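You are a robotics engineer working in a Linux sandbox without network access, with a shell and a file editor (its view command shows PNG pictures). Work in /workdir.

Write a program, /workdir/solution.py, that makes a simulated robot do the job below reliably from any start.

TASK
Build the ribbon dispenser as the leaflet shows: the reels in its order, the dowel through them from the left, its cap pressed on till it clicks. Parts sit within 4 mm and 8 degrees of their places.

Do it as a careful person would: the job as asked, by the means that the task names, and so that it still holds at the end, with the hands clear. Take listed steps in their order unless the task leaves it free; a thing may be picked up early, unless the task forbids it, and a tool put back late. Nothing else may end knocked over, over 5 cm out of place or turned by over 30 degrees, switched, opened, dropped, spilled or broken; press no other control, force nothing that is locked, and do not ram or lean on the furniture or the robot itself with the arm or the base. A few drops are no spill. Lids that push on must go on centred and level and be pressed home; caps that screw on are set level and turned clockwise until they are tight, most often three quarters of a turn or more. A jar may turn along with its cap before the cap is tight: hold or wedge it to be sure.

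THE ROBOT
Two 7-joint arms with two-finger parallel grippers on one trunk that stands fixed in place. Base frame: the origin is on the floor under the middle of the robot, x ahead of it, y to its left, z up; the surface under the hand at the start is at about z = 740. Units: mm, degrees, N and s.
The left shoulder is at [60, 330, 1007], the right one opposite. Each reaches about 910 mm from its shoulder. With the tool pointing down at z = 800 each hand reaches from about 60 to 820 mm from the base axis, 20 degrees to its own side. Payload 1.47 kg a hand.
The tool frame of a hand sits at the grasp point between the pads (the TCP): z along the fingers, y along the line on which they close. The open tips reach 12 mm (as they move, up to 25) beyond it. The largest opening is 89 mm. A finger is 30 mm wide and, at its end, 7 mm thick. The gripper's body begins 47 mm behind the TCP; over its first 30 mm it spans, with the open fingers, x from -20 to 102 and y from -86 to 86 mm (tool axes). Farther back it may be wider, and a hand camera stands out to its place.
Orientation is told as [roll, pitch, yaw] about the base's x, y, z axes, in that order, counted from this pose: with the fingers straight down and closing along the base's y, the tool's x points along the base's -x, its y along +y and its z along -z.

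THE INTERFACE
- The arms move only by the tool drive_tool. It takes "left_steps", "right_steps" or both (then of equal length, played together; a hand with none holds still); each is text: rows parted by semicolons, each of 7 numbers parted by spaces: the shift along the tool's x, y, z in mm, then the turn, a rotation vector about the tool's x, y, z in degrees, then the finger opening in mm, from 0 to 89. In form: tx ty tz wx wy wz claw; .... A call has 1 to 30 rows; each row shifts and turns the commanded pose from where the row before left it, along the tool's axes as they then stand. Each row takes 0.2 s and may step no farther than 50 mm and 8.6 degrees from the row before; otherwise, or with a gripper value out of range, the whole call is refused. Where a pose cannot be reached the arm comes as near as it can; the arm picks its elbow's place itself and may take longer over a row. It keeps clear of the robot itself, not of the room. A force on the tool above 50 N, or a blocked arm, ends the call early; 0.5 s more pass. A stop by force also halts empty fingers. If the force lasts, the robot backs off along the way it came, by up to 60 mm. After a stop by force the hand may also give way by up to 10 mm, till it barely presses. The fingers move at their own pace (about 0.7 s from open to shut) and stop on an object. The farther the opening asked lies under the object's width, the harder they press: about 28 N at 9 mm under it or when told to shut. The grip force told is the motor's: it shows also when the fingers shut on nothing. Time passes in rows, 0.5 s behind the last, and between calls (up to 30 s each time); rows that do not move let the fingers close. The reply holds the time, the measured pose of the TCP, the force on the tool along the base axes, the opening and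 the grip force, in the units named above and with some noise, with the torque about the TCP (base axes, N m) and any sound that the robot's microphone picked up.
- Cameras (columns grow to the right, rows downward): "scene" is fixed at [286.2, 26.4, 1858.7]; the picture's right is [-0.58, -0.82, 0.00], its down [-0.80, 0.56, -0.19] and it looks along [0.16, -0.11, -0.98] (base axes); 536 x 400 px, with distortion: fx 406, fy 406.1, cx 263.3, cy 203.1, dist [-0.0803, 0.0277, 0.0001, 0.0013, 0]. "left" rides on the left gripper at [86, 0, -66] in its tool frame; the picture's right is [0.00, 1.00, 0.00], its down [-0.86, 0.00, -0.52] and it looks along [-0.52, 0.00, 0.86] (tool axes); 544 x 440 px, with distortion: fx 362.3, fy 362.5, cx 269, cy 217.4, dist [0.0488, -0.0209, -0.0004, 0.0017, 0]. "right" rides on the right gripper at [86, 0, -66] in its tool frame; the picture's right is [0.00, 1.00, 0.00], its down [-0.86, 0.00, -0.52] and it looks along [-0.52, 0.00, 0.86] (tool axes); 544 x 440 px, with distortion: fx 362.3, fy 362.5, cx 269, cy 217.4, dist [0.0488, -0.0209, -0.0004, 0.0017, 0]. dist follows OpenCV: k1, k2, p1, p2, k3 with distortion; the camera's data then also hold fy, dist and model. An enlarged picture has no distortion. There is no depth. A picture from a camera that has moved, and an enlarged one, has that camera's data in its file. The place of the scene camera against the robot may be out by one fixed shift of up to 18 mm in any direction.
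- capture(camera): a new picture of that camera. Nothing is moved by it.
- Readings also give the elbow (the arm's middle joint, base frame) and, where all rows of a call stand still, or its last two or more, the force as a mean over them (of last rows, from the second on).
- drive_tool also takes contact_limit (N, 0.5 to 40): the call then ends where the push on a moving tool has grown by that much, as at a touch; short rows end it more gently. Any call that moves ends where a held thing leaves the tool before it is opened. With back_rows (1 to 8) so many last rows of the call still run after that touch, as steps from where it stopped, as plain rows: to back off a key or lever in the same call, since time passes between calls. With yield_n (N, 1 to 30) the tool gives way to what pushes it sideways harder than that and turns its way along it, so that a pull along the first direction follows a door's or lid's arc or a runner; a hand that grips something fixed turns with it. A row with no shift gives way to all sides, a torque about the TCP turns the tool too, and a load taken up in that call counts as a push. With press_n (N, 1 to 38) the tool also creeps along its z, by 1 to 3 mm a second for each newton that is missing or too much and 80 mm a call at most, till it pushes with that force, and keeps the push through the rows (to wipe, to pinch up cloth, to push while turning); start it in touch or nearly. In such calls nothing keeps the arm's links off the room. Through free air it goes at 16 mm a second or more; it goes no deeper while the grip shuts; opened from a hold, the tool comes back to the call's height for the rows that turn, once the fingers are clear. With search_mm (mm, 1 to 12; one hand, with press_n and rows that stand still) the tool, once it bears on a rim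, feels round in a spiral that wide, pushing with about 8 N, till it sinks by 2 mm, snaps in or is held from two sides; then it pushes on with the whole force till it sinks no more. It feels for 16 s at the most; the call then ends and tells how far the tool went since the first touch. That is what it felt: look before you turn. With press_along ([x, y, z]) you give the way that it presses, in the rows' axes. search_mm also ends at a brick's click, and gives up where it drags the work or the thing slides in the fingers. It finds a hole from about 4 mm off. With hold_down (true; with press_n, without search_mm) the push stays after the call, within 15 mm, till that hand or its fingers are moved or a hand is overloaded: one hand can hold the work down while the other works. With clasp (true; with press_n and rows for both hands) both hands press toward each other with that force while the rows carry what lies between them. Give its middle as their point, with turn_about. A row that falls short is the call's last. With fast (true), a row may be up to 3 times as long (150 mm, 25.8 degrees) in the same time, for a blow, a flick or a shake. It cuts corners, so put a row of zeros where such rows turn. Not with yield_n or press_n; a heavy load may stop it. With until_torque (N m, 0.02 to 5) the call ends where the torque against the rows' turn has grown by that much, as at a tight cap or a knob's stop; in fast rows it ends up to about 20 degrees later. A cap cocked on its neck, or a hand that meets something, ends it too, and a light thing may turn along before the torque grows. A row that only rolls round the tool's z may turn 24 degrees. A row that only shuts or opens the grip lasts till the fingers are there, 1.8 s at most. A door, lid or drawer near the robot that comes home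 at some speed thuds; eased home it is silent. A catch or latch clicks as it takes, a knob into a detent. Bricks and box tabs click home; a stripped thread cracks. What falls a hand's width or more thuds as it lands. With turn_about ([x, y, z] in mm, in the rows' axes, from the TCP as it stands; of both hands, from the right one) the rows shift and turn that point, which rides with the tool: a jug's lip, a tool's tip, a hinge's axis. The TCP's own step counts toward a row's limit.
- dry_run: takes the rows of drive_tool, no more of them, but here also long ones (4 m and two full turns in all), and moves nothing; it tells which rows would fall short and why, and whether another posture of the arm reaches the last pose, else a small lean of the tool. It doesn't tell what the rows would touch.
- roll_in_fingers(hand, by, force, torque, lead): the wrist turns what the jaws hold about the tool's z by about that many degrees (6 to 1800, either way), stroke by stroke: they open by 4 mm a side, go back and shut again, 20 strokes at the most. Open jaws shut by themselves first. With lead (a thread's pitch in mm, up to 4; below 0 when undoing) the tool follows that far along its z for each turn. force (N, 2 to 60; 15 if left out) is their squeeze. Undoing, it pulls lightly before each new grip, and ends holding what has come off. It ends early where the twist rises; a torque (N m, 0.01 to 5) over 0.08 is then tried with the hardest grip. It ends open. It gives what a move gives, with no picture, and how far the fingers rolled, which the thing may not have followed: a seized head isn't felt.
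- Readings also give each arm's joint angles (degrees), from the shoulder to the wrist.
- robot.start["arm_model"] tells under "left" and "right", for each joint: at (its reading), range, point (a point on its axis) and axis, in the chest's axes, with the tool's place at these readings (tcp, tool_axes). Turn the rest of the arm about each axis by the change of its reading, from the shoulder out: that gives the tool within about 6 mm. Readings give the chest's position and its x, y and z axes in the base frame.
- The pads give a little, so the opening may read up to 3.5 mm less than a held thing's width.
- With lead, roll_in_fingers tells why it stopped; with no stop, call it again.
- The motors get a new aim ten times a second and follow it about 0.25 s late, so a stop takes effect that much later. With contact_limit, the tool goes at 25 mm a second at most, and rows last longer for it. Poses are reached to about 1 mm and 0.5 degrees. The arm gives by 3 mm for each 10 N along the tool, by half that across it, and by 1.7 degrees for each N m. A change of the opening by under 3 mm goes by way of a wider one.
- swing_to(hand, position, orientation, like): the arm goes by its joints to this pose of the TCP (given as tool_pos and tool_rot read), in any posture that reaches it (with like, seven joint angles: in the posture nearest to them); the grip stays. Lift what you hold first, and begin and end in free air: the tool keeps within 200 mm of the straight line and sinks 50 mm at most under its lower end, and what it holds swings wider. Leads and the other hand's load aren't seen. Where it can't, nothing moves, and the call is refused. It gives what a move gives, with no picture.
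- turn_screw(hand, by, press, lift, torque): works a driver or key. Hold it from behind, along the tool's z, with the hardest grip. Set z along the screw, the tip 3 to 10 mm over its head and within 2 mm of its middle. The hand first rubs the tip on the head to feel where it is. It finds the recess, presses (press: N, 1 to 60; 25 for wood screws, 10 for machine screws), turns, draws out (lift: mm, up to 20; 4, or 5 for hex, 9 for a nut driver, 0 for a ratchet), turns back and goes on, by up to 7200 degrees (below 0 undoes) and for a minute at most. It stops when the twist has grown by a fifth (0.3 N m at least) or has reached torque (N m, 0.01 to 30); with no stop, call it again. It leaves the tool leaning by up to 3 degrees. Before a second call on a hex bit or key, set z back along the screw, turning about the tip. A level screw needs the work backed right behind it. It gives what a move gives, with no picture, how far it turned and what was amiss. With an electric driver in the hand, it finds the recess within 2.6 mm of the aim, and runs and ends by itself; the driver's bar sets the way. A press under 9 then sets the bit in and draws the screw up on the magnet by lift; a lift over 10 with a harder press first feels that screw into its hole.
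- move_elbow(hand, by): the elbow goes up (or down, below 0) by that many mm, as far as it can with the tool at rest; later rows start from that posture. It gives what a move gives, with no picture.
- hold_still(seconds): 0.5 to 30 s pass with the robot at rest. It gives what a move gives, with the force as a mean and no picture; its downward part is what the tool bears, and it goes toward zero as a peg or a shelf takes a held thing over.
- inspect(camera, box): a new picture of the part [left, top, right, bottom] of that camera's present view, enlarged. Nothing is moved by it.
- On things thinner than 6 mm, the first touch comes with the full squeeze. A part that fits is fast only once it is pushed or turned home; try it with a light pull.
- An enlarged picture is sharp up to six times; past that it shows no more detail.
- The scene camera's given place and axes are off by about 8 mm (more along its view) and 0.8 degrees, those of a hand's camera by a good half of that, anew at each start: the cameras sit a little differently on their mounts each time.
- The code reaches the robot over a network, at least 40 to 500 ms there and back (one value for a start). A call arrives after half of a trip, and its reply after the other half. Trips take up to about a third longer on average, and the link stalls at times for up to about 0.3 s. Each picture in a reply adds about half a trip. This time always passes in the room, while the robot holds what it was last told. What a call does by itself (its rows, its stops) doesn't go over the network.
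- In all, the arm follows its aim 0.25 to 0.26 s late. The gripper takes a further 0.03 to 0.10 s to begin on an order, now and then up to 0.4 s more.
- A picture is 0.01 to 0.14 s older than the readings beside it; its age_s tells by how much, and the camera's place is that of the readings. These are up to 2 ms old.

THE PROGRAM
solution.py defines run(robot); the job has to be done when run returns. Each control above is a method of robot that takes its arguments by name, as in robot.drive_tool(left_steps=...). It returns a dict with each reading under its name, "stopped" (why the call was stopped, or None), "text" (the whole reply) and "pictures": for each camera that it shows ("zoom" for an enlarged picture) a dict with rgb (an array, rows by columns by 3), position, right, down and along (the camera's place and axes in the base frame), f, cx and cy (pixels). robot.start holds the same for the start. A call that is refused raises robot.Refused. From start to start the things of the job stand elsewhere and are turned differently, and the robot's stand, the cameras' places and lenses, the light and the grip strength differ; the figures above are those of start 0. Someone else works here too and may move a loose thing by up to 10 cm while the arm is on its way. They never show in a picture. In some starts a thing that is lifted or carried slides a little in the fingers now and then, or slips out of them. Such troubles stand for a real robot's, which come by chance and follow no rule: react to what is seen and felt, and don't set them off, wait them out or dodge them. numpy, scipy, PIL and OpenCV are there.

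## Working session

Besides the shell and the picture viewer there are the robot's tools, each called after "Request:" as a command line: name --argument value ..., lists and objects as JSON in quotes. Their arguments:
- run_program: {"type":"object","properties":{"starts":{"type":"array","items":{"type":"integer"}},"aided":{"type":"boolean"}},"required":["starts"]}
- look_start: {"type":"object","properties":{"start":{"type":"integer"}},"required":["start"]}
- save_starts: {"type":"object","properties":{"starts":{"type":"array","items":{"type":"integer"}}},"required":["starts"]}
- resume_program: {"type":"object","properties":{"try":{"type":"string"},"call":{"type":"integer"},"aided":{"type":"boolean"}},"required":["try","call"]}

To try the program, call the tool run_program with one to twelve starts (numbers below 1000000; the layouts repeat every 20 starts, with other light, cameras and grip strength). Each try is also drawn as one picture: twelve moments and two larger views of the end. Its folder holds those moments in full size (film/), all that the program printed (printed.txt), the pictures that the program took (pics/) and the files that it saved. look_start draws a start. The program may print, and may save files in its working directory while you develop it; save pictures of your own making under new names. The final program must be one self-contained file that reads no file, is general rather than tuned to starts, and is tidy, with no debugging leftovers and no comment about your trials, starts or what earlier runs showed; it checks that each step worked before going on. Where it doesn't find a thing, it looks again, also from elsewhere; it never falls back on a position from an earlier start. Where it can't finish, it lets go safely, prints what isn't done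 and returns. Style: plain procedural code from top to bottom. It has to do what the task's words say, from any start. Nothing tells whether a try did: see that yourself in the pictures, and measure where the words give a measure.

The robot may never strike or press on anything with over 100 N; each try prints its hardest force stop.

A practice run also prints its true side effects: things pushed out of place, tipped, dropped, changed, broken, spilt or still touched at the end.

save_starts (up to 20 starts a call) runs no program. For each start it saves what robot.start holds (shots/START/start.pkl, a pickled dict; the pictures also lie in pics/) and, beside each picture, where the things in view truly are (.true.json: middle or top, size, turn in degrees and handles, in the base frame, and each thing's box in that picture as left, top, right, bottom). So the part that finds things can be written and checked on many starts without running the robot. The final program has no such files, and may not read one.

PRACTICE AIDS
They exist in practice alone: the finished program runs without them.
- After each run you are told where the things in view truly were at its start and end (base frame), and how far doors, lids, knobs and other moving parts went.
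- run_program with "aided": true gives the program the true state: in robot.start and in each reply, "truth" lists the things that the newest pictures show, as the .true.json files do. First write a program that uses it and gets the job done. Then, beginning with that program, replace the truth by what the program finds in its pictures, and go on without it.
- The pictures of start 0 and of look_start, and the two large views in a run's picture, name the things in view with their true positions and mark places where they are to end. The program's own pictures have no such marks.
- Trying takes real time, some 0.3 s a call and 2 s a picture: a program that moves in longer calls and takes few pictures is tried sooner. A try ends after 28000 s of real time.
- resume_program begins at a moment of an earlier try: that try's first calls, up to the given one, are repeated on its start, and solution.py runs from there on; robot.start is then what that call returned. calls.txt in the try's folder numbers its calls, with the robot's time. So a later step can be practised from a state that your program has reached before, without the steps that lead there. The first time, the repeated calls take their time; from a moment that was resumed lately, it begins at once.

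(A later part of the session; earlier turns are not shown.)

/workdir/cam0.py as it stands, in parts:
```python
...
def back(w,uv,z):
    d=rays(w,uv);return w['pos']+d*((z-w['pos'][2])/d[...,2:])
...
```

View /workdir/pics/a.png

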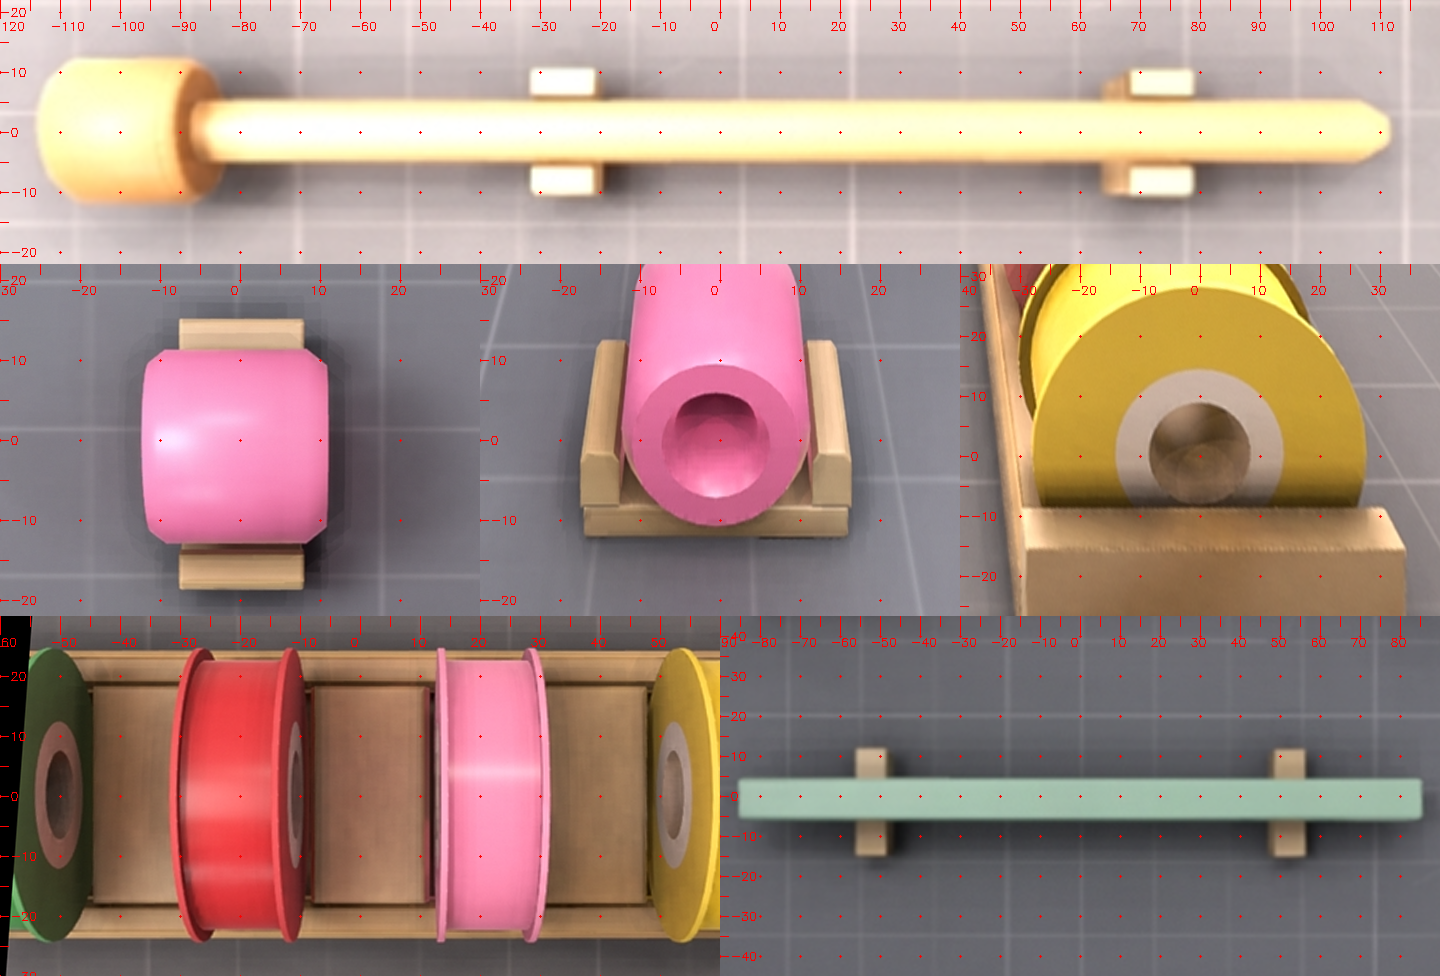

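```bash
mkdir -p /workdir/src; cd /workdir/src; cat > a_head.py <<'E'
"""Builds the ribbon dispenser: seven reels, the dowel from the left, its cap, the guide bar.

Poses are 4 x 4 matrices in mm. The stand's frame has its origin under its middle, x toward the
right (pink) end and y toward the back. Every other part has its origin in its middle and x along
its axis; for the dowel and the cap x points the way that is to the right once they are fitted.
"""
import cv2
import numpy as np
from scipy.optimize import least_squares
from scipy.spatial.transform import Rotation

REELS = ["red", "orange", "yellow", "green", "blue", "purple", "pink"]  # leaflet order, left to right
SIDE = {"left": 1, "right": -1}
OTHER = {"left": "right", "right": "left"}
BOARD_Z = 748.0
GRID = 20.0  # pitch of the lines on the project board
TRAVEL_Z = BOARD_Z + 160
FINGERS_DOWN = np.diag([-1.0, 1.0, -1.0, 1.0])

WALL_IN, WALL_OUT, WALL_TOP, HALF_DEPTH = 80.5, 90.5, 52.0, 43.0
SLOT_PITCH, AXLE_Y, AXLE_Z = 23.0, 7.0, 35.5
NOTCH_Y, NOTCH_Z = -32.0, 41.0
REEL_RADIUS = 27.5

state = {}


class Failed(Exception):
    """A step that can't be completed."""


# ---------------------------------------------------------------- geometry

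def frame(xyz=(0, 0, 0), yaw=0.0, pitch=0.0, roll=0.0):
    pose = np.eye(4)
    pose[:3, :3] = Rotation.from_euler("xyz", [roll, pitch, yaw], degrees=True).as_matrix()
    pose[:3, 3] = xyz
    return pose


def nudge(step):
    """The pose for a shift and a rotation vector in degrees."""
    pose = np.eye(4)
    pose[:3, :3] = cv2.Rodrigues(np.radians(np.array(step[3:], float)))[0]
    pose[:3, 3] = step[:3]
    return pose


def between(a, b):
    """Shift and rotation vector that lead from pose a to pose b, in a's axes."""
    step = np.linalg.inv(a) @ b
    return np.r_[step[:3, 3], Rotation.from_matrix(step[:3, :3]).as_rotvec(degrees=True)]


def carry(pose, points):
    return np.asarray(points, float) @ pose[:3, :3].T + pose[:3, 3]


def heading(pose):
    return np.degrees(np.arctan2(pose[1, 0], pose[0, 0]))


def wrap(angle, period=360.0):
    return (angle + period / 2) % period - period / 2


def raised(pose, by):
    return frame((0, 0, by)) @ pose


def tool_at(xyz, yaw, pitch=0.0):
    """Fingers down. At yaw 180 the camera is on the far side; pitch turns its view toward plumb."""
    return frame(xyz, yaw, pitch) @ FINGERS_DOWN


def tip_reach(gap):
    """How far the finger tips stand out beyond the TCP."""
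    return np.interp(gap, [0, 10, 24, 40, 56, 72, 89], [23.5, 24, 24, 23, 20.7, 17, 11.3])


def box(xs, ys, zs):
    return np.array([[x, y, z] for x in xs for y in ys for z in zs], float)


def turned(*rings):
    """Corner points of a body that is round about x, from its (x, radius) rings."""
    angles = np.linspace(0, 2 * np.pi, 48, endpoint=False)
    return np.array([[x, r * np.cos(a), r * np.sin(a)] for x, r in rings for a in angles])

E
cat > b_arm.py <<'E'

# ---------------------------------------------------------------- arms

def note(reply):
    state["reading"] = reply
    return reply


def tool(hand):
    roll, pitch, yaw = state["reading"][hand + "_tool_rot"]
    return frame(state["reading"][hand + "_tool_pos"], yaw, pitch, roll) @ FINGERS_DOWN


def opening(hand):
    return state["reading"][hand + "_finger_gap"]


def forward(hand, joints):
    """Tool pose at these joint angles, with a point on each joint's axis and the axes."""
    arm = state["arms"][hand]
    pose, points, axes = frame(state["chest"]), [], []
    for point, axis, turn in zip(np.array(arm["point"]), np.array(arm["axis"]), joints - np.array(arm["at"])):
        points.append(carry(pose, point))
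        axes.append(pose[:3, :3] @ axis)
        joint = nudge(np.r_[0, 0, 0, axis * turn])
        joint[:3, 3] = point - joint[:3, :3] @ point
        pose = pose @ joint
    end = frame(arm["tcp"])
    end[:3, :3] = np.array(arm["tool_axes"]).T
    return pose @ end, np.array(points), np.array(axes)


def bearing(hand, xyz):
    """Direction from the shoulder to a point, in degrees."""
    shoulder = state["chest"] + state["arms"][hand]["point"][0]
    return np.degrees(np.arctan2(xyz[1] - shoulder[1], xyz[0] - shoulder[0]))


def posture(hand, goal):
    """Joint angles with the elbow up for this tool pose, or None if it isn't well within reach."""
    joints = np.array([-SIDE[hand] * bearing(hand, goal[:3, 3]), 10, 0, 100, 0, 85, 0.0])
    joints[6] = between(forward(hand, joints)[0], goal)[5] * np.sign(forward(hand, joints)[2][6, 2]) * -1
    for _ in range(40):
        pose, points, axes = forward(hand, joints)
        step = between(pose, goal)
        miss = np.r_[pose[:3, :3] @ step[:3], 300 * pose[:3, :3] @ np.radians(step[3:])]
        if np.linalg.norm(miss) < 1:
            low, high = np.array(state["arms"][hand]["range"]).T
            free = (joints > low + 15) & (joints < high - 15)
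            return joints if free.all() and joints[3] > 42 else None
        jacobian = np.vstack([np.cross(axes, pose[:3, 3] - points).T, 300 * axes.T])
        jacobian[:, 2] = 0
        change = jacobian.T @ np.linalg.solve(jacobian @ jacobian.T + 100 * np.eye(6), miss)
        joints += np.degrees(change * min(1, 0.3 / np.abs(change).max()))
    return None


def swing(hand, goal):
    joints = posture(hand, goal)
    angles = Rotation.from_matrix((goal @ FINGERS_DOWN)[:3, :3]).as_euler("xyz", degrees=True)
    note(state["robot"].swing_to(hand=hand, position=goal[:3, 3].tolist(), orientation=angles.tolist(),
                                 like=joints.tolist()))


def drive(hand, steps, **options):
    """Plays the steps with the present grip order; returns why it was stopped, or None."""
    rows = [" ".join(f"{v:.3f}" for v in (*step, state["grip"][hand])) for step in steps]
    for first in range(0, len(rows), 30):
        reply = note(state["robot"].drive_tool(**{hand + "_steps": "; ".join(rows[first:first + 30])}, **options))
        state["heard"] += reply["text"]
        log(hand, reply)  # DEBUG
        if reply["stopped"]:
            return reply["stopped"]
    return None


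def move(hand, *goals, pace=40.0, **options):
    """Straight lines through the goals, at most pace mm a row, and a moment to settle."""
    pose, steps = tool(hand), []
    for goal in goals:
        whole = between(pose, goal)
        count = int(np.ceil(max(np.linalg.norm(whole[:3]) / pace, np.linalg.norm(whole[3:]) / 8, 0.1)))
        marks = [pose @ nudge(whole * k / count) for k in range(count + 1)]
        steps += [between(a, b) for a, b in zip(marks, marks[1:])]
        pose = goal
    return drive(hand, steps + [np.zeros(6)], **options)


def settle(hand, goal):
    """Trims out what the arm misses the goal by."""
    for _ in range(3):
        miss = between(tool(hand), goal)
        if np.linalg.norm(miss[:3]) < 0.3 and np.linalg.norm(miss[3:]) < 0.15:
            return
        move(hand, goal)


def grip(hand, gap):
    state["grip"][hand] = gap
    drive(hand, [np.zeros(6)] * 2)
    return opening(hand)


def wrist_yaw(hand, pose):
    """The tool's yaw, counted so that it runs through the last joint's range without a jump."""
    middle = 180 + bearing(hand, pose[:3, 3])
    return middle + wrap(np.degrees(np.arctan2(-pose[0, 1], pose[1, 1])) - middle)


def travel(hand, goal, height=TRAVEL_Z):
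    """Up, across and down to the goal, with the wrist turning the way that it has room."""
    start = tool(hand)
    if np.linalg.norm(goal[:2, 3] - start[:2, 3]) > 10 or np.linalg.norm(between(start, goal)[3:]) > 10:
        a, b = (raised(pose, max(0, height - pose[2, 3])) for pose in (start, goal))
        yaw_a, yaw_b = wrist_yaw(hand, a), wrist_yaw(hand, b)
        lean_a, lean_b = frame(yaw=-yaw_a) @ a, frame(yaw=-yaw_b) @ b
        path = []
        for part in np.linspace(0, 1, 2 + int(abs(yaw_b - yaw_a) // 90)):
            pose = frame(yaw=yaw_a + part * (yaw_b - yaw_a)) @ lean_a @ nudge(part * between(lean_a, lean_b))
            pose[:3, 3] = a[:3, 3] + part * (b[:3, 3] - a[:3, 3])
            path.append(pose)
        return move(hand, *path, goal)
    return move(hand, goal)


def rest_pose(hand):
    return tool_at((380, 430 * SIDE[hand], 1000), 180)


def park(hand):
    if np.linalg.norm(between(tool(hand), rest_pose(hand))) > 20:
        travel(hand, rest_pose(hand))

E
cat > c_cam.py <<'E'

# ---------------------------------------------------------------- cameras

def project(view, points):
    image = carry(np.linalg.inv(view["pose"]), points) @ view["lens"].T
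    return image[..., :2] / np.maximum(image[..., 2:], 1)


def on_level(view, pixels, z):
    """Where the rays through these pixels meet the level z."""
    pixels = np.asarray(pixels, float)
    rays = np.concatenate([pixels, np.ones(pixels.shape[:-1] + (1,))], -1)
    rays = rays @ np.linalg.inv(view["lens"]).T @ view["pose"][:3, :3].T
    eye = view["pose"][:3, 3]
    return eye + rays * (z - eye[2]) / np.minimum(rays[..., 2:], -0.05)


def sample(image, pixels):
    pixels = pixels.astype(np.float32)
    return cv2.remap(image, pixels[..., 0], pixels[..., 1], cv2.INTER_LINEAR, borderMode=cv2.BORDER_REPLICATE)


def hide(view, solids):
    """Marks the part of the view that these convex bodies cover."""
    for corners in solids:
        hull = cv2.convexHull(project(view, corners).round().astype(np.int32))
        cv2.fillConvexPoly(view["hidden"], hull, 1)


def finger_solids(hand):
    half, tip = opening(hand) / 2, tip_reach(opening(hand))
    solids = []
    for side in (-1, 1):
        solids.append(box((-17, 17), (side * (half - 1), side * (half + 8)), (tip - 50, tip + 1.5)))
        solids.append(box((-14, 14), (side * half, side * (half + 15)), (tip - 40, tip - 11)))
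        solids.append(box((-16, 16), (side * half, side * (half + 32)), (-50, tip - 39)))
    return [carry(tool(hand), solid) for solid in solids]


def picture(hand):
    """A view from the hand's camera, free of distortion, with the fingers marked as hidden."""
    shot = state["robot"].capture(camera=hand)["pictures"][hand]
    lens = np.array([[shot["f"], 0, shot["cx"]], [0, shot.get("fy", shot["f"]), shot["cy"]], [0, 0, 1]])
    distortion = np.array(shot.get("dist", [0, 0, 0, 0]), float)
    given = frame(shot["position"])
    given[:3, :3] = Rotation.from_matrix(np.array([shot["right"], shot["down"], shot["along"]]).T).as_matrix()
    hidden = cv2.undistort(np.full(shot["rgb"].shape[:2], 255, np.uint8), lens, distortion) < 255
    view = {"rgb": cv2.undistort(shot["rgb"], lens, distortion).astype(np.float32), "lens": lens,
            "given": given, "pose": given @ state["mount"][hand], "hidden": hidden.astype(np.uint8)}
    hide(view, finger_solids(hand))
    keep(hand, view)  # DEBUG
    return view


def viewpoint(target, yaw, pitch, distance, above=10.0):
    """The tool pose that shows the target so many degrees above the middle of the picture."""
    angle = np.radians(31.2 - above)
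    in_tool = np.array([86 - distance * np.sin(angle), 0, -66 + distance * np.cos(angle)])
    pose = tool_at((0, 0, 0), yaw, pitch)
    pose[:3, 3] = target - pose[:3, :3] @ in_tool
    return pose


def grid_points(view):
    """Pixels on the board's thin bright lines, and for each the base axis that crosses its line."""
    smooth = cv2.GaussianBlur(np.log(view["rgb"].mean(2) + 5), (0, 0), 1.3)
    gy, gx = np.gradient(smooth)
    gxy, gxx = np.gradient(gx)
    gyy = np.gradient(gy, axis=0)
    bend = (gxx + gyy) / 2 - np.hypot((gxx - gyy) / 2, gxy)
    angle = np.arctan2(2 * gxy, gxx - gyy) / 2
    across = np.dstack([-np.sin(angle), np.cos(angle)])
    offset = across * (-(gx * across[..., 0] + gy * across[..., 1]) / np.minimum(bend, -1e-6))[..., None]
    calm = cv2.morphologyEx(smooth, cv2.MORPH_GRADIENT, np.ones((11, 11))) < 0.25
    crest = (bend < -0.002) & (np.abs(offset).max(2) <= 0.5) & calm & (view["hidden"] == 0)
    pixels = np.argwhere(crest)[:, ::-1] + offset[crest]
    points = on_level(view, pixels, BOARD_Z)
    along = np.abs(on_level(view, pixels + across[crest][:, ::-1] * (1, -1), BOARD_Z) - points)[:, :2]
    good = (along.min(1) < 0.2 * along.max(1)) & (np.linalg.norm(points - view["pose"][:3, 3], axis=1) < 340)
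    stride = max(1, good.sum() // 1500)
    return pixels[good][::stride], along.argmin(1)[good][::stride]


def fit_mount(views):
    """The camera's true seat on the hand: the one that makes all views show one square grid.

    Returns it with the grid's heading and the smallest share of a view's line points that fit."""
    lines = [grid_points(view) for view in views]
    if min(len(axes) for _, axes in lines) < 100:
        return np.eye(4), 0.0, 0.0

    def places(seat, yaw):
        spots = [on_level(dict(view, pose=view["given"] @ nudge(seat)), pixels, BOARD_Z)
                 for view, (pixels, _) in zip(views, lines)]
        return [carry(frame(yaw=-yaw), spot - views[0]["given"][:3, 3])[np.arange(len(spot)), axes]
                for spot, (_, axes) in zip(spots, lines)]

    def phases(seat, yaw):
        return np.array([[np.exp(2j * np.pi * place[axes == k] / GRID).sum() for k in (0, 1)]
                         for place, (_, axes) in zip(places(seat, yaw), lines)])

    def misses(values):
        return [wrap(place - values[7 + axes], GRID) for place, (_, axes) in zip(places(values[:6], values[6]), lines)]

    yaw = max(np.arange(-10, 10.1, 1), key=lambda angle: np.abs(phases(np.zeros(6), angle)).sum())
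    seats = [np.r_[x, y, z, 0, 0, 0] for x in range(-8, 9, 2) for y in range(-8, 9, 2) for z in (-6, 0, 6)]
    seat = max(seats, key=lambda trial: np.abs(phases(trial, yaw).sum(0)).sum())
    values = np.r_[seat, yaw, np.angle(phases(seat, yaw).sum(0)) * GRID / (2 * np.pi)]
    for scale in (2.0, 0.3):
        values = least_squares(lambda v: np.concatenate(misses(v)), values, loss="cauchy", f_scale=scale).x
    return nudge(values[:6]), values[6], min((np.abs(miss) < 0.7).mean() for miss in misses(values))

E
cat > dbg.py <<'E'

import pickle
KEPT = []
def log(hand, r):
    extra = [l for l in r['text'].split('\n') if not l.startswith(('left', 'right', 'chest', 't:', 'stopped'))]
    print('   ', hand[0], r['t'], r[hand + '_tool_pos'], r[hand + '_tool_rot'], 'F', r[hand + '_wrist_force'], 'g', r[hand + '_finger_gap'], r[hand + '_finger_force'],
          'q', [round(v) for v in r[hand + '_joint angles']], r['stopped'] or '', extra or '')
def keep(hand, view):
    KEPT.append(dict(view, rgb=view['rgb'].astype(np.uint8), hidden=view['hidden'].copy(), hand=hand, tool=tool(hand), gap=opening(hand), t=state['reading']['t'],
                     truth=state['reading'].get('truth')))
    print('    picture', len(KEPT) - 1, hand)
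def dump():
    import gzip
    with gzip.open('views.pkz', 'wb', compresslevel=1) as f: pickle.dump(KEPT, f)
def begin(robot):
    start = robot.start
    state.update(robot=robot, reading=start, arms=start["arm_model"], chest=np.array(start["chest position"]), heard="",
                 grip={"left": 89, "right": 89}, mount={"left": np.eye(4), "right": np.eye(4)})
E
cat > collect.py <<'E'

def run(robot):
    begin(robot)
    T={x['name']:x for x in robot.start['truth']['things']} if isinstance(robot.start['truth'],dict) else {x['name']:x for x in robot.start['truth']}
    c=lambda n: np.array(T[n]['centre'])
    for h in SIDE: swing(h, tool_at((420, 330*SIDE[h], 1100), 180, 20))
    for h in SIDE:
        for y in (260,):
            travel(h, viewpoint((500, y*SIDE[h], BOARD_Z), 180, 20, 430)); picture(h)
    bx=c('guide bar')+[105,20,0];bx[2]=BOARD_Z
    for h in SIDE:
        park(OTHER[h])
        if h=='left':
            travel(h, viewpoint((500, 0, BOARD_Z), 180, 20, 430)); picture(h)
        vs=[]
        for yaw,pitch,d in ((110,10,230),(180,20,260),(235,0,200)):
            yaw=180+SIDE[h]*(180-yaw)*-1*-1 if h=='right' else yaw
            travel(h, viewpoint(bx+[-30,60*SIDE[h],0], yaw, pitch, d)); vs.append(picture(h))
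        m,yaw,q=fit_mount(vs); print('MOUNT',h,between(np.eye(4),m).round(2),round(yaw,2),round(q,2)); state['mount'][h]=m
        travel(h, viewpoint(c('ribbon stand'), 180, 20, 240)); picture(h)
        for n in (('red satin reel','yellow satin reel','long dowel') if h=='left' else ('orange satin reel','dowel cap','guide bar')):
            travel(h, viewpoint(c(n), 180, 20, 230 if n in ('long dowel','guide bar') else 190)); picture(h)
    dump()
E
cat a_head.py b_arm.py c_cam.py dbg.py collect.py > ../solution.py; cd ..; python3 - <<'E'
import solution as s,pickle,numpy as np
class R: start=pickle.load(open('shots/4/start.pkl','rb'))
s.begin(R)
for h in s.SIDE:
  for y in (90,180,270,20,340): print(h,y,np.round(q) if (q:=s.posture(h,s.tool_at((500,0,900),y))) is not None else None, s.wrist_yaw(h,s.tool_at((500,0,900),y)))
E
```

```text
left 90 [ 37.  19.   0. 104.  -0.  57. -53.] 89.99999999999999
left 180 [ 37.  19.   0. 104.  -0.  57.  37.] 180.0
left 270 [ 37.  19.   0. 104.  -0.  57. 127.] 270.0
left 20 [  37.   19.    0.  104.   -0.   57. -123.] 20.0
left 340 None -20.0
right 90 [ 37.  19.   0. 104.  -0.  57. 127.] 89.99999999999999
right 180 [ 37.  19.   0. 104.  -0.  57.  37.] 180.0
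right 270 [ 37.  19.   0. 104.  -0.  57. -53.] 270.0
right 20 None 380.0
right 340 [  37.   19.    0.  104.   -0.   57. -123.] 340.0
```

Request:
run_program --starts '[3,6]' --aided true

```text
start 3: the program ran to its end; ended at 69 s after 38 calls; force stops 0; side effects: none; picture: runs/007_start3/film.png
truly, at the start (base frame, mm): ribbon stand middle [652.0, -63.0, 774.0], turned -152.0 degrees; red satin reel middle [713.0, 193.0, 781.0], turned -175.0 degrees; orange satin reel middle [715.0, -329.0, 781.0], turned -175.0 degrees; yellow satin reel middle [713.0, 103.0, 781.0], turned -175.0 degrees; green satin reel middle [712.0, 238.0, 781.0], turned -175.0 degrees; blue satin reel middle [715.0, -374.0, 781.0], turned -175.0 degrees; purple satin reel middle [715.0, -284.0, 781.0], turned -175.0 degrees; pink satin reel middle [713.0, 148.0, 781.0], turned -175.0 degrees; long dowel middle [558.0, 143.0, 765.0], turned -85.0 degrees; guide bar middle [499.0, -100.0, 761.0], turned -90.0 degrees; dowel cap middle [560.0, -320.0, 764.0], turned -90.0 degrees; grey project board middle [604.0, -80.0, 757.0], turned -90.0 degrees
truly, at the end (base frame, mm): ribbon stand middle [652.0, -63.0, 774.0], turned -152.0 degrees; red satin reel middle [713.0, 193.0, 781.0], turned -175.0 degrees; orange satin reel middle [715.0, -329.0, 781.0], turned -175.0 degrees; yellow satin reel middle [713.0, 103.0, 781.0], turned -175.0 degrees; green satin reel middle [712.0, 238.0, 781.0], turned -175.0 degrees; blue satin reel middle [715.0, -374.0, 781.0], turned -175.0 degrees; purple satin reel middle [715.0, -284.0, 781.0], turned -175.0 degrees; pink satin reel middle [713.0, 148.0, 781.0], turned -175.0 degrees; long dowel middle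 [558.0, 143.0, 765.0], turned -85.0 degrees; guide bar middle [499.0, -100.0, 761.0], turned -90.0 degrees; dowel cap middle [560.0, -320.0, 764.0], turned -90.0 degrees; grey project board middle [604.0, -80.0, 757.0], turned -90.0 degrees
 g 88.5 0.1 q [2, -32, 8, 133, 1, 59, 8]  
    picture 1 right
    r 14.6 [379.5, -428.9, 999.8] [0.1, 0.2, 179.9] F [-0.6, 0.2, -0.1] g 88.5 0.0 q [-5, -28, -10, 138, -5, 70, -12]  
    l 17.4 [451.3, -3.6, 1084.5] [-0.2, 20.1, 179.8] F [-0.2, -0.2, -0.1] g 88.8 0.1 q [5, -6, 39, 108, -12, 63, 48]  
    picture 2 left
    l 21.1 [561.9, 8.4, 893.7] [0.2, 9.9, 110.0] F [-0.3, -0.1, 0.0] g 88.8 0.1 q [1, 27, 34, 102, -11, 49, -32]  
    picture 3 left
    l 24.8 [521.1, -17.4, 916.1] [0.2, 19.9, -179.9] F [-0.5, -0.2, -0.5] g 88.8 0.2 q [23, 15, 18, 113, -27, 41, 59]  
    picture 4 left
    l 28.4 [565.2, -33.5, 868.2] [0.0, 0.0, -124.7] F [-0.8, -0.5, 0.1] g 88.8 0.1 q [24, 36, 15, 85, -10, 61, 97]  
    picture 5 left
MOUNT left [-0.32  0.56  5.81 -0.14 -0.19  0.68] -0.13 0.86
    l 32.6 [599.3, -60.0, 923.9] [-0.1, 20.2, 179.8] F [-1.3, -0.5, 0.9] g 88.8 0.1 q [25, 30, 18, 89, -29, 49, 56]  
    picture 6 left
    l 35.9 [658.8, 190.7, 878.2] [-0.1, 19.8, -179.9] F [-0.6, -0.3, 0.9] g 88.8 0.1 q [1, 22, 14, 110, -20, 30, 29]  
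    picture 7 left
    l 38.4 [659.5, 105.1, 878.7] [0.0, 19.9, -180.0] F [-0.4, -0.1, -0.2] g 88.8 0.1 q [8, 27, 16, 102, -26, 35, 40]  
    picture 8 left
    l 41.1 [504.0, 143.4, 904.3] [0.0, 20.0, -180.0] F [-0.7, 0.8, -1.0] g 88.8 0.1 q [5, -3, 20, 138, -15, 28, 37]  
    picture 9 left
    l 44.8 [378.9, 425.4, 1003.1] [0.0, 0.3, 179.9] F [0.6, 0.0, -0.9] g 88.8 0.0 q [-5, -29, -10, 138, -5, 71, -12]  
    r 48.2 [563.5, -111.0, 896.1] [0.2, 10.1, 109.9] F [-0.3, -0.4, -0.1] g 88.5 0.0 q [10, 21, 20, 103, -20, 61, 109]  
    picture 10 right
    r 51.9 [523.2, -140.3, 915.4] [-0.2, 20.2, 179.8] F [0.3, -1.3, 0.2] g 88.5 0.1 q [1, -1, 23, 134, -16, 30, 37]  
    picture 11 right
    r 55.4 [564.6, -152.6, 868.8] [-0.4, -0.2, -124.8] F [0.3, -0.4, -1.0] g 88.5 0.1 q [-2, 20, 23, 109, -10, 53, -29]  
    picture 12 right
MOUNT right [-3.02 -1.96  3.45  0.25 -0.15  0.22] 0.13 0.86
    r 59.2 [600.5, -61.5, 920.4] [-0.1, 20.4, 179.9] F [0.1, -0.3, -0.2] g 88.5 0.0 q [16, 17, 14, 109, -22, 38, 44]  
    picture 13 right
    r 62.5 [655.6, -328.6, 880.9] [0.3, 20.0, -179.9] F [-0.6, 0.3, -0.4] g 88.5 0.0 q [-11, 18, 12, 116, -8, 26, 6]  
    picture 14 right
    r 65.4 [507.1, -322.4, 863.4] [0.0, 19.9, -180.0] F [0.3, 0.3, -0.2] g 88.5 0.0 q [-12, -5, 14, 149, 2, 16, -1]  
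    picture 15 right
    r 68.7 [449.9, -99.2, 898.0] [0.0, 19.8, -180.0] F [0.1, 0.0, 0.3] g 88.5 0.0 q [-7, -9, 41, 143, -11, 28, 43]  
    picture 16 right

start 6: the program ran to its end; ended at 66 s after 38 calls; force stops 0; side effects: none; picture: runs/007_start6/film.png
truly, at the start (base frame, mm): ribbon stand middle [682.0, -158.0, 774.0], turned 4.0 degrees; red satin reel middle [707.0, 230.0, 781.0], turned 179.0 degrees; orange satin reel middle [705.0, -293.0, 781.0], turned 179.0 degrees; yellow satin reel middle [707.0, 140.0, 781.0], turned 179.0 degrees; green satin reel middle [707.0, 275.0, 781.0], turned 179.0 degrees; blue satin reel middle [705.0, -338.0, 781.0], turned 179.0 degrees; purple satin reel middle [706.0, -248.0, 781.0], turned 179.0 degrees; pink satin reel middle [707.0, 185.0, 781.0], turned 179.0 degrees; long dowel middle [552.0, 181.0, 765.0], turned -86.0 degrees; guide bar middle [491.0, -62.0, 761.0], turned -90.0 degrees; dowel cap middle [551.0, -283.0, 764.0], turned -90.0 degrees
truly, at the end (base frame, mm): ribbon stand middle [682.0, -158.0, 774.0], turned 4.0 degrees; red satin reel middle [707.0, 230.0, 781.0], turned 179.0 degrees; yellow satin reel middle [707.0, 140.0, 781.0], turned 179.0 degrees; green satin reel middle [707.0, 275.0, 781.0], turned 179.0 degrees; purple satin reel middle [706.0, -248.0, 781.0], turned 179.0 degrees; pink satin reel middle [707.0, 185.0, 781.0], turned 179.0 degrees; long dowel middle [552.0, 181.0, 765.0], turned -86.0 degrees; guide bar middle [491.0, -62.0, 761.0], turned -90.0 degrees; grey project board middle [596.0, -42.0, 757.0], turned -90.0 degrees
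9.7] F [-0.1, 0.9, 0.7] g 89.0 0.0 q [2, -32, 8, 133, 1, 59, 9]  
    picture 1 right
    r 14.4 [383.0, -429.9, 1001.3] [0.4, 0.1, 179.7] F [0.4, -0.2, -0.6] g 89.0 0.2 q [-5, -28, -10, 137, -5, 70, -12]  
    l 17.1 [448.2, -1.5, 1087.6] [0.2, 20.0, -179.8] F [0.0, 0.4, 0.3] g 88.8 0.0 q [6, -7, 38, 108, -10, 63, 48]  
    picture 2 left
    l 20.6 [557.4, 49.1, 893.9] [-0.1, 9.7, 109.8] F [0.1, 0.0, 0.6] g 88.8 0.0 q [0, 21, 30, 108, -5, 47, -39]  
    picture 3 left
    l 24.1 [511.6, 15.4, 917.4] [0.1, 19.8, 179.8] F [-0.1, -0.6, 0.7] g 88.8 0.0 q [20, 9, 19, 120, -25, 38, 56]  
    picture 4 left
    l 27.4 [558.1, 8.4, 866.3] [0.3, 0.2, -124.8] F [0.0, -0.4, 0.3] g 88.8 0.1 q [20, 30, 15, 95, -9, 56, 94]  
    picture 5 left
MOUNT left [-1.36  1.44 -6.01 -0.04 -0.   -0.  ] -0.38 0.9
    l 31.7 [630.9, -157.4, 922.7] [0.0, 19.8, -179.8] F [-0.8, -0.2, 0.2] g 88.8 0.1 q [37, 54, 16, 50, -30, 65, 55]  
    picture 6 left
    l 35.4 [652.9, 225.8, 880.5] [0.0, 20.0, 179.8] F [0.0, -0.1, -0.4] g 88.8 0.1 q [-6, 20, 17, 114, -19, 28, 24]  
    picture 7 left
    l 37.7 [653.3, 142.7, 882.7] [0.0, 19.9, 179.7] F [0.4, 0.5, -0.3] g 88.8 0.1 q [4, 24, 16, 108, -23, 32, 35]  
    picture 8 left
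    l 40.1 [498.5, 182.1, 898.6] [0.0, 20.0, -179.8] F [1.1, -0.2, 0.5] g 88.8 0.1 q [1, -6, 19, 143, -11, 25, 30]  
    picture 9 left
    l 43.5 [377.1, 426.2, 1003.4] [-0.3, 0.3, -179.7] F [0.8, 1.3, -0.4] g 88.8 0.1 q [-9, -29, -7, 138, -4, 71, -13]  
    r 47.0 [552.6, -71.3, 892.0] [0.2, 9.8, 110.3] F [1.0, 0.5, -0.2] g 89.0 0.0 q [13, 24, 22, 100, -20, 62, 113]  
    picture 10 right
    r 50.5 [512.0, -104.6, 916.9] [0.0, 20.3, 179.9] F [-0.5, -0.8, 0.2] g 89.0 0.0 q [3, 0, 26, 132, -19, 32, 43]  
    picture 11 right
    r 53.7 [560.8, -111.7, 866.3] [-0.2, 0.0, -124.9] F [0.5, 0.1, -0.5] g 89.0 0.0 q [-2, 23, 28, 107, -13, 53, -22]  
    picture 12 right
MOUNT right [-1.88  2.05 -1.61  0.16  0.05  0.05] -0.34 0.9
    r 57.6 [626.8, -159.8, 925.3] [0.0, 20.0, -179.9] F [0.1, 0.3, -0.7] g 89.0 0.0 q [2, 14, 17, 113, -18, 35, 31]  
    picture 13 right
    r 60.1 [652.0, -293.5, 878.9] [0.0, 20.0, -179.9] F [0.1, -0.5, -0.3] g 89.0 0.0 q [-9, 18, 13, 117, -12, 26, 12]  
    picture 14 right
    r 62.9 [497.8, -280.5, 861.3] [0.1, 19.9, 179.6] F [-0.8, 0.3, 0.4] g 89.0 0.0 q [-10, -6, 17, 150, -4, 15, 11]  
    picture 15 right
    r 65.9 [434.7, -62.3, 901.4] [0.1, 20.0, 179.9] F [0.1, 0.0, 0.9] g 89.0 0.0 q [-8, -8, 47, 140, -14, 30, 50]  
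    picture 16 right
```

```bash
cd /workdir/src; python3 - <<'E'
s=open('dbg.py').read()
s=s.replace("KEPT = []","KEPT = []\ndef dprint(*a):\n    with open('log.txt', 'a') as f: print(*a, file=f)").replace("    print('   ', hand","    dprint('   ', hand").replace("    print('    picture'","    dprint('    picture'")
open('dbg.py','w').write(s)
s=open('b_arm.py').read()
s=s.replace("steps + [np.zeros(6)], **options","steps + [np.zeros(6)] * (1 if len(steps) < 2 else 3), **options")
open('b_arm.py','w').write(s)
E
cat a_head.py b_arm.py c_cam.py dbg.py collect.py > ../solution.py; cd ..; cat > util.py <<'E'
import gzip,pickle,numpy as np,cv2,glob
from PIL import Image
def load(d):
    V=pickle.load(gzip.open(glob.glob(f'runs/{d}/views.pkz')[0]))
    for v in V: v['rgb']=v['rgb'].astype(np.float32)
    return V
def sheet(ims,cols,sc=1.0,name='pics/a.png'):
    ims=[cv2.resize(np.clip(i,0,255).astype(np.uint8),None,fx=sc,fy=sc,interpolation=cv2.INTER_AREA) for i in ims]
    h=max(i.shape[0] for i in ims);w=max(i.shape[1] for i in ims)
    M=np.zeros((h*((len(ims)+cols-1)//cols),w*cols,3),np.uint8)
    for k,i in enumerate(ims): M[k//cols*h:k//cols*h+i.shape[0],k%cols*w:k%cols*w+i.shape[1]]=i if i.ndim==3 else i[...,None]
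    Image.fromarray(M).save(name)
E
python3 - <<'E'
from util import *
ims=[]
for d in ('007_start3','007_start6'):
    V=load(d)
    for i in (0,2,1,6,7,9,14,15):
        im=V[i]['rgb'].copy();h=V[i]['hidden'];im[cv2.morphologyEx(h,cv2.MORPH_GRADIENT,np.ones((2,2)))>0]=(255,0,0);ims.append(im)
sheet(ims,4,0.65)
E
```

```text
(no output)
```

View /workdir/pics/a.png

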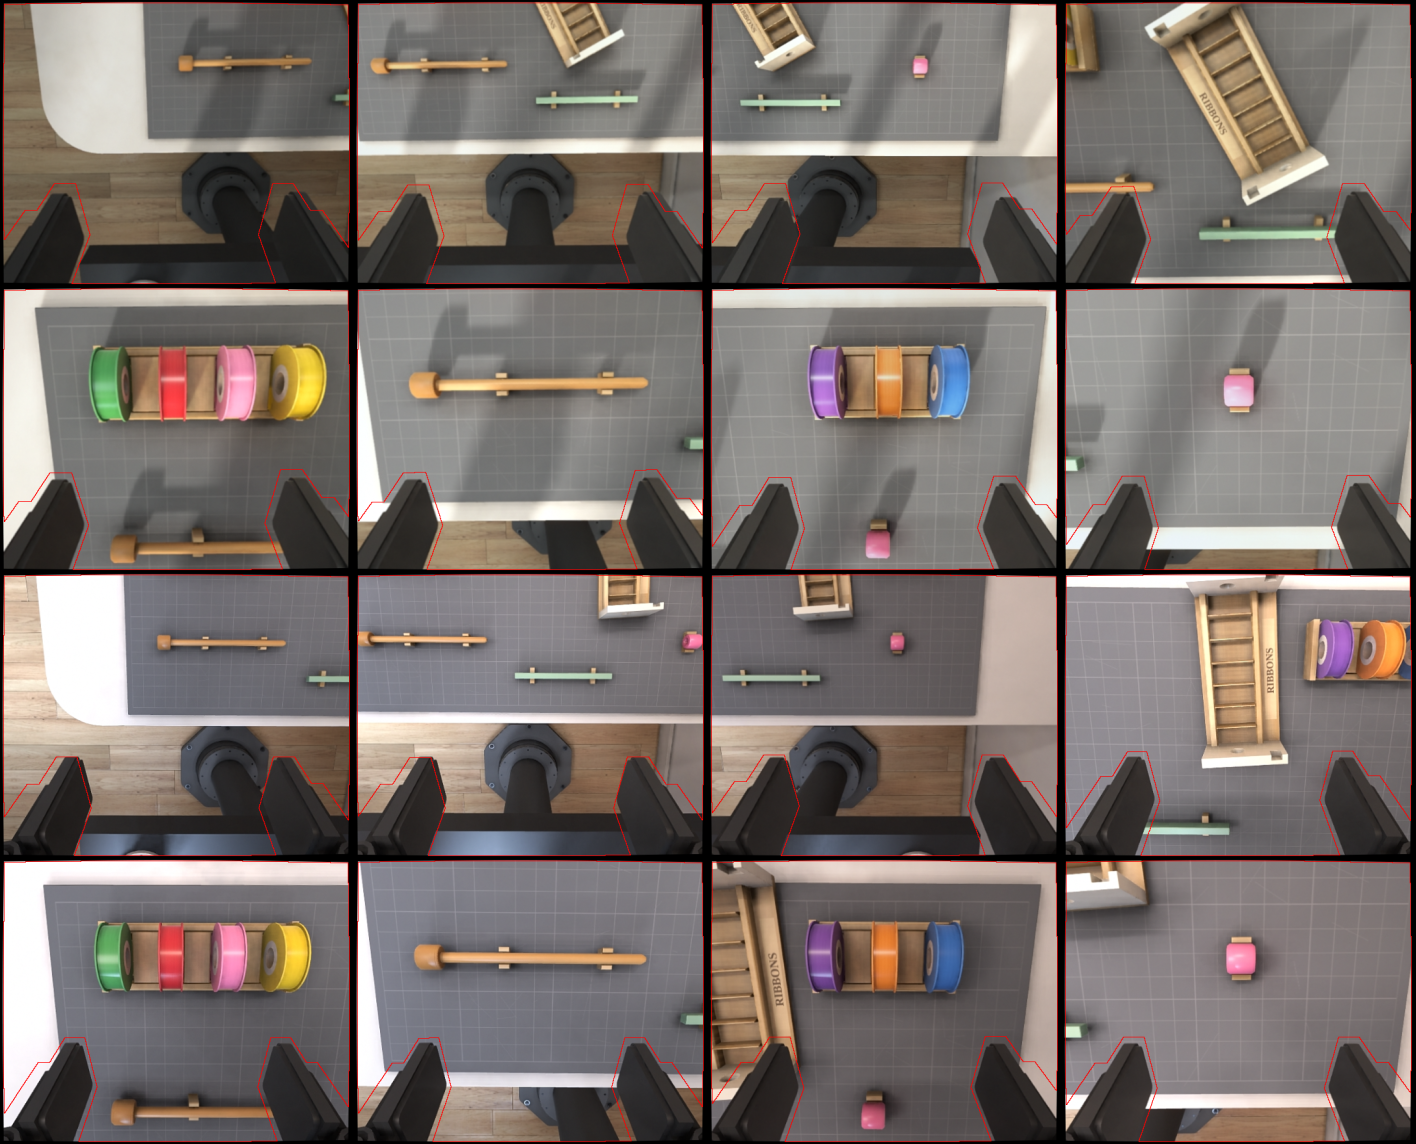

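```bash
cd /workdir; cat > t9.py <<'E'
import json,pickle,numpy as np,cv2
import solution as s
from collections import defaultdict
D=defaultdict(list)
for k in range(20):
    d=pickle.load(open(f'shots/{k}/start.pkl','rb'))
    class R:
        start=d
        @staticmethod
        def capture(camera): return d
    s.begin(R);s.keep=lambda *a:0
    T={x['name']:x for x in json.load(open(f'shots/{k}/pics/000_scene.true.json'))['things']}
    b=np.array(T['guide bar']['centre'])+[105,20,0]
    for h in s.SIDE:
        v=s.picture(h);H,W=v['hidden'].shape
        P=s.on_level(v,np.dstack(np.meshgrid(np.arange(W),np.arange(H))),748)
        on=(abs(P[...,0]-b[0])<165)&(abs(P[...,1]-b[1])<380)&(v['hidden']==0)
        if on.sum()<8000: continue
        wb=np.median(v['rgb'][on],0);D['board'].append(wb)
        hsv=cv2.cvtColor((cv2.GaussianBlur(v['rgb'],(0,0),1)/wb/4).astype(np.float32),cv2.COLOR_RGB2HSV)
        for n,x in T.items():
            if 'board' in n or 'leaf' in n: continue
            c=np.array(x['centre'],float)
            pts=[c+[-18*np.cos(a)*1.4,0,18*np.sin(a)*1.4] for a in (0.6,1.0,1.4,1.8)] if 'reel' in n else [c+[0,y,0] for y in ((-4,0,4) if 'cap' in n else (-40,-10,10,50,98))] if 'stand' not in n else s.carry(s.frame(c,x['yaw']),[(0,0,-15),(23,7,-15),(-60,-35,-18),(60,33,-10)])
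            uv=s.project(v,np.array(pts)).round().astype(int)
            if (uv<5).any() or (uv>[W-5,H-5]).any() or v['hidden'][uv[:,1],uv[:,0]].any(): continue
            q=hsv[uv[:,1],uv[:,0]];q=q[q[:,1]>0.1]
            if len(q): D[n].append([np.median(s.wrap(q[:,0]-(330 if n[:3] in('red','pin','dow') else 0)))+(330 if n[:3] in('red','pin','dow') else 0),np.median(q[:,1]),np.median(q[:,2])*4])
for n,a in D.items(): print(n,len(a),np.percentile(a,[0,15,50,85,100],axis=0).T.round(2).tolist())
E
python3 t9.py
```

```text
board 37 [[80.0, 90.4, 101.0, 109.6, 126.0], [77.0, 86.8, 99.0, 104.0, 119.0], [76.0, 87.8, 97.0, 105.6, 114.0]]
ribbon stand 22 [[31.38, 33.12, 34.16, 34.68, 34.86], [0.36, 0.37, 0.4, 0.41, 0.46], [1.07, 1.12, 1.46, 1.62, 1.67]]
orange satin reel 20 [[25.16, 26.45, 27.22, 28.09, 30.21], [0.47, 0.67, 0.73, 0.76, 0.77], [1.38, 2.06, 2.21, 2.34, 2.5]]
blue satin reel 20 [[-147.09, -144.27, -143.91, -142.97, -129.69], [0.19, 0.58, 0.64, 0.65, 0.67], [1.01, 1.57, 1.7, 1.83, 2.03]]
purple satin reel 19 [[-88.88, -87.99, -86.37, -84.77, -83.72], [0.15, 0.42, 0.47, 0.48, 0.5], [1.19, 1.45, 1.58, 1.65, 1.75]]
guide bar 7 [[43.85, 48.65, 124.4, 137.97, 138.45], [0.15, 0.16, 0.17, 0.23, 0.25], [0.69, 1.07, 1.76, 1.86, 1.93]]
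dowel cap 19 [[338.53, 339.21, 341.48, 342.51, 344.65], [0.38, 0.4, 0.46, 0.49, 0.5], [1.8, 2.11, 2.26, 2.32, 2.36]]
red satin reel 12 [[357.23, 357.89, 358.17, 358.59, 358.75], [0.53, 0.58, 0.59, 0.68, 0.71], [1.81, 1.91, 2.03, 2.1, 2.12]]
yellow satin reel 12 [[47.68, 48.35, 49.65, 52.17, 56.24], [0.64, 0.67, 0.7, 0.74, 0.76], [2.02, 2.16, 2.27, 2.35, 2.38]]
green satin reel 14 [[118.46, 123.17, 124.03, 125.5, 127.03], [0.35, 0.36, 0.4, 0.46, 0.49], [1.37, 1.45, 1.62, 1.66, 1.73]]
pink satin reel 13 [[329.35, 333.49, 335.16, 338.83, 341.22], [0.32, 0.35, 0.38, 0.39, 0.44], [1.93, 2.15, 2.31, 2.38, 2.42]]
long dowel 12 [[28.27, 31.36, 31.69, 32.66, 33.07], [0.21, 0.33, 0.5, 0.53, 0.54], [0.92, 1.19, 1.79, 1.94, 2.05]]
```

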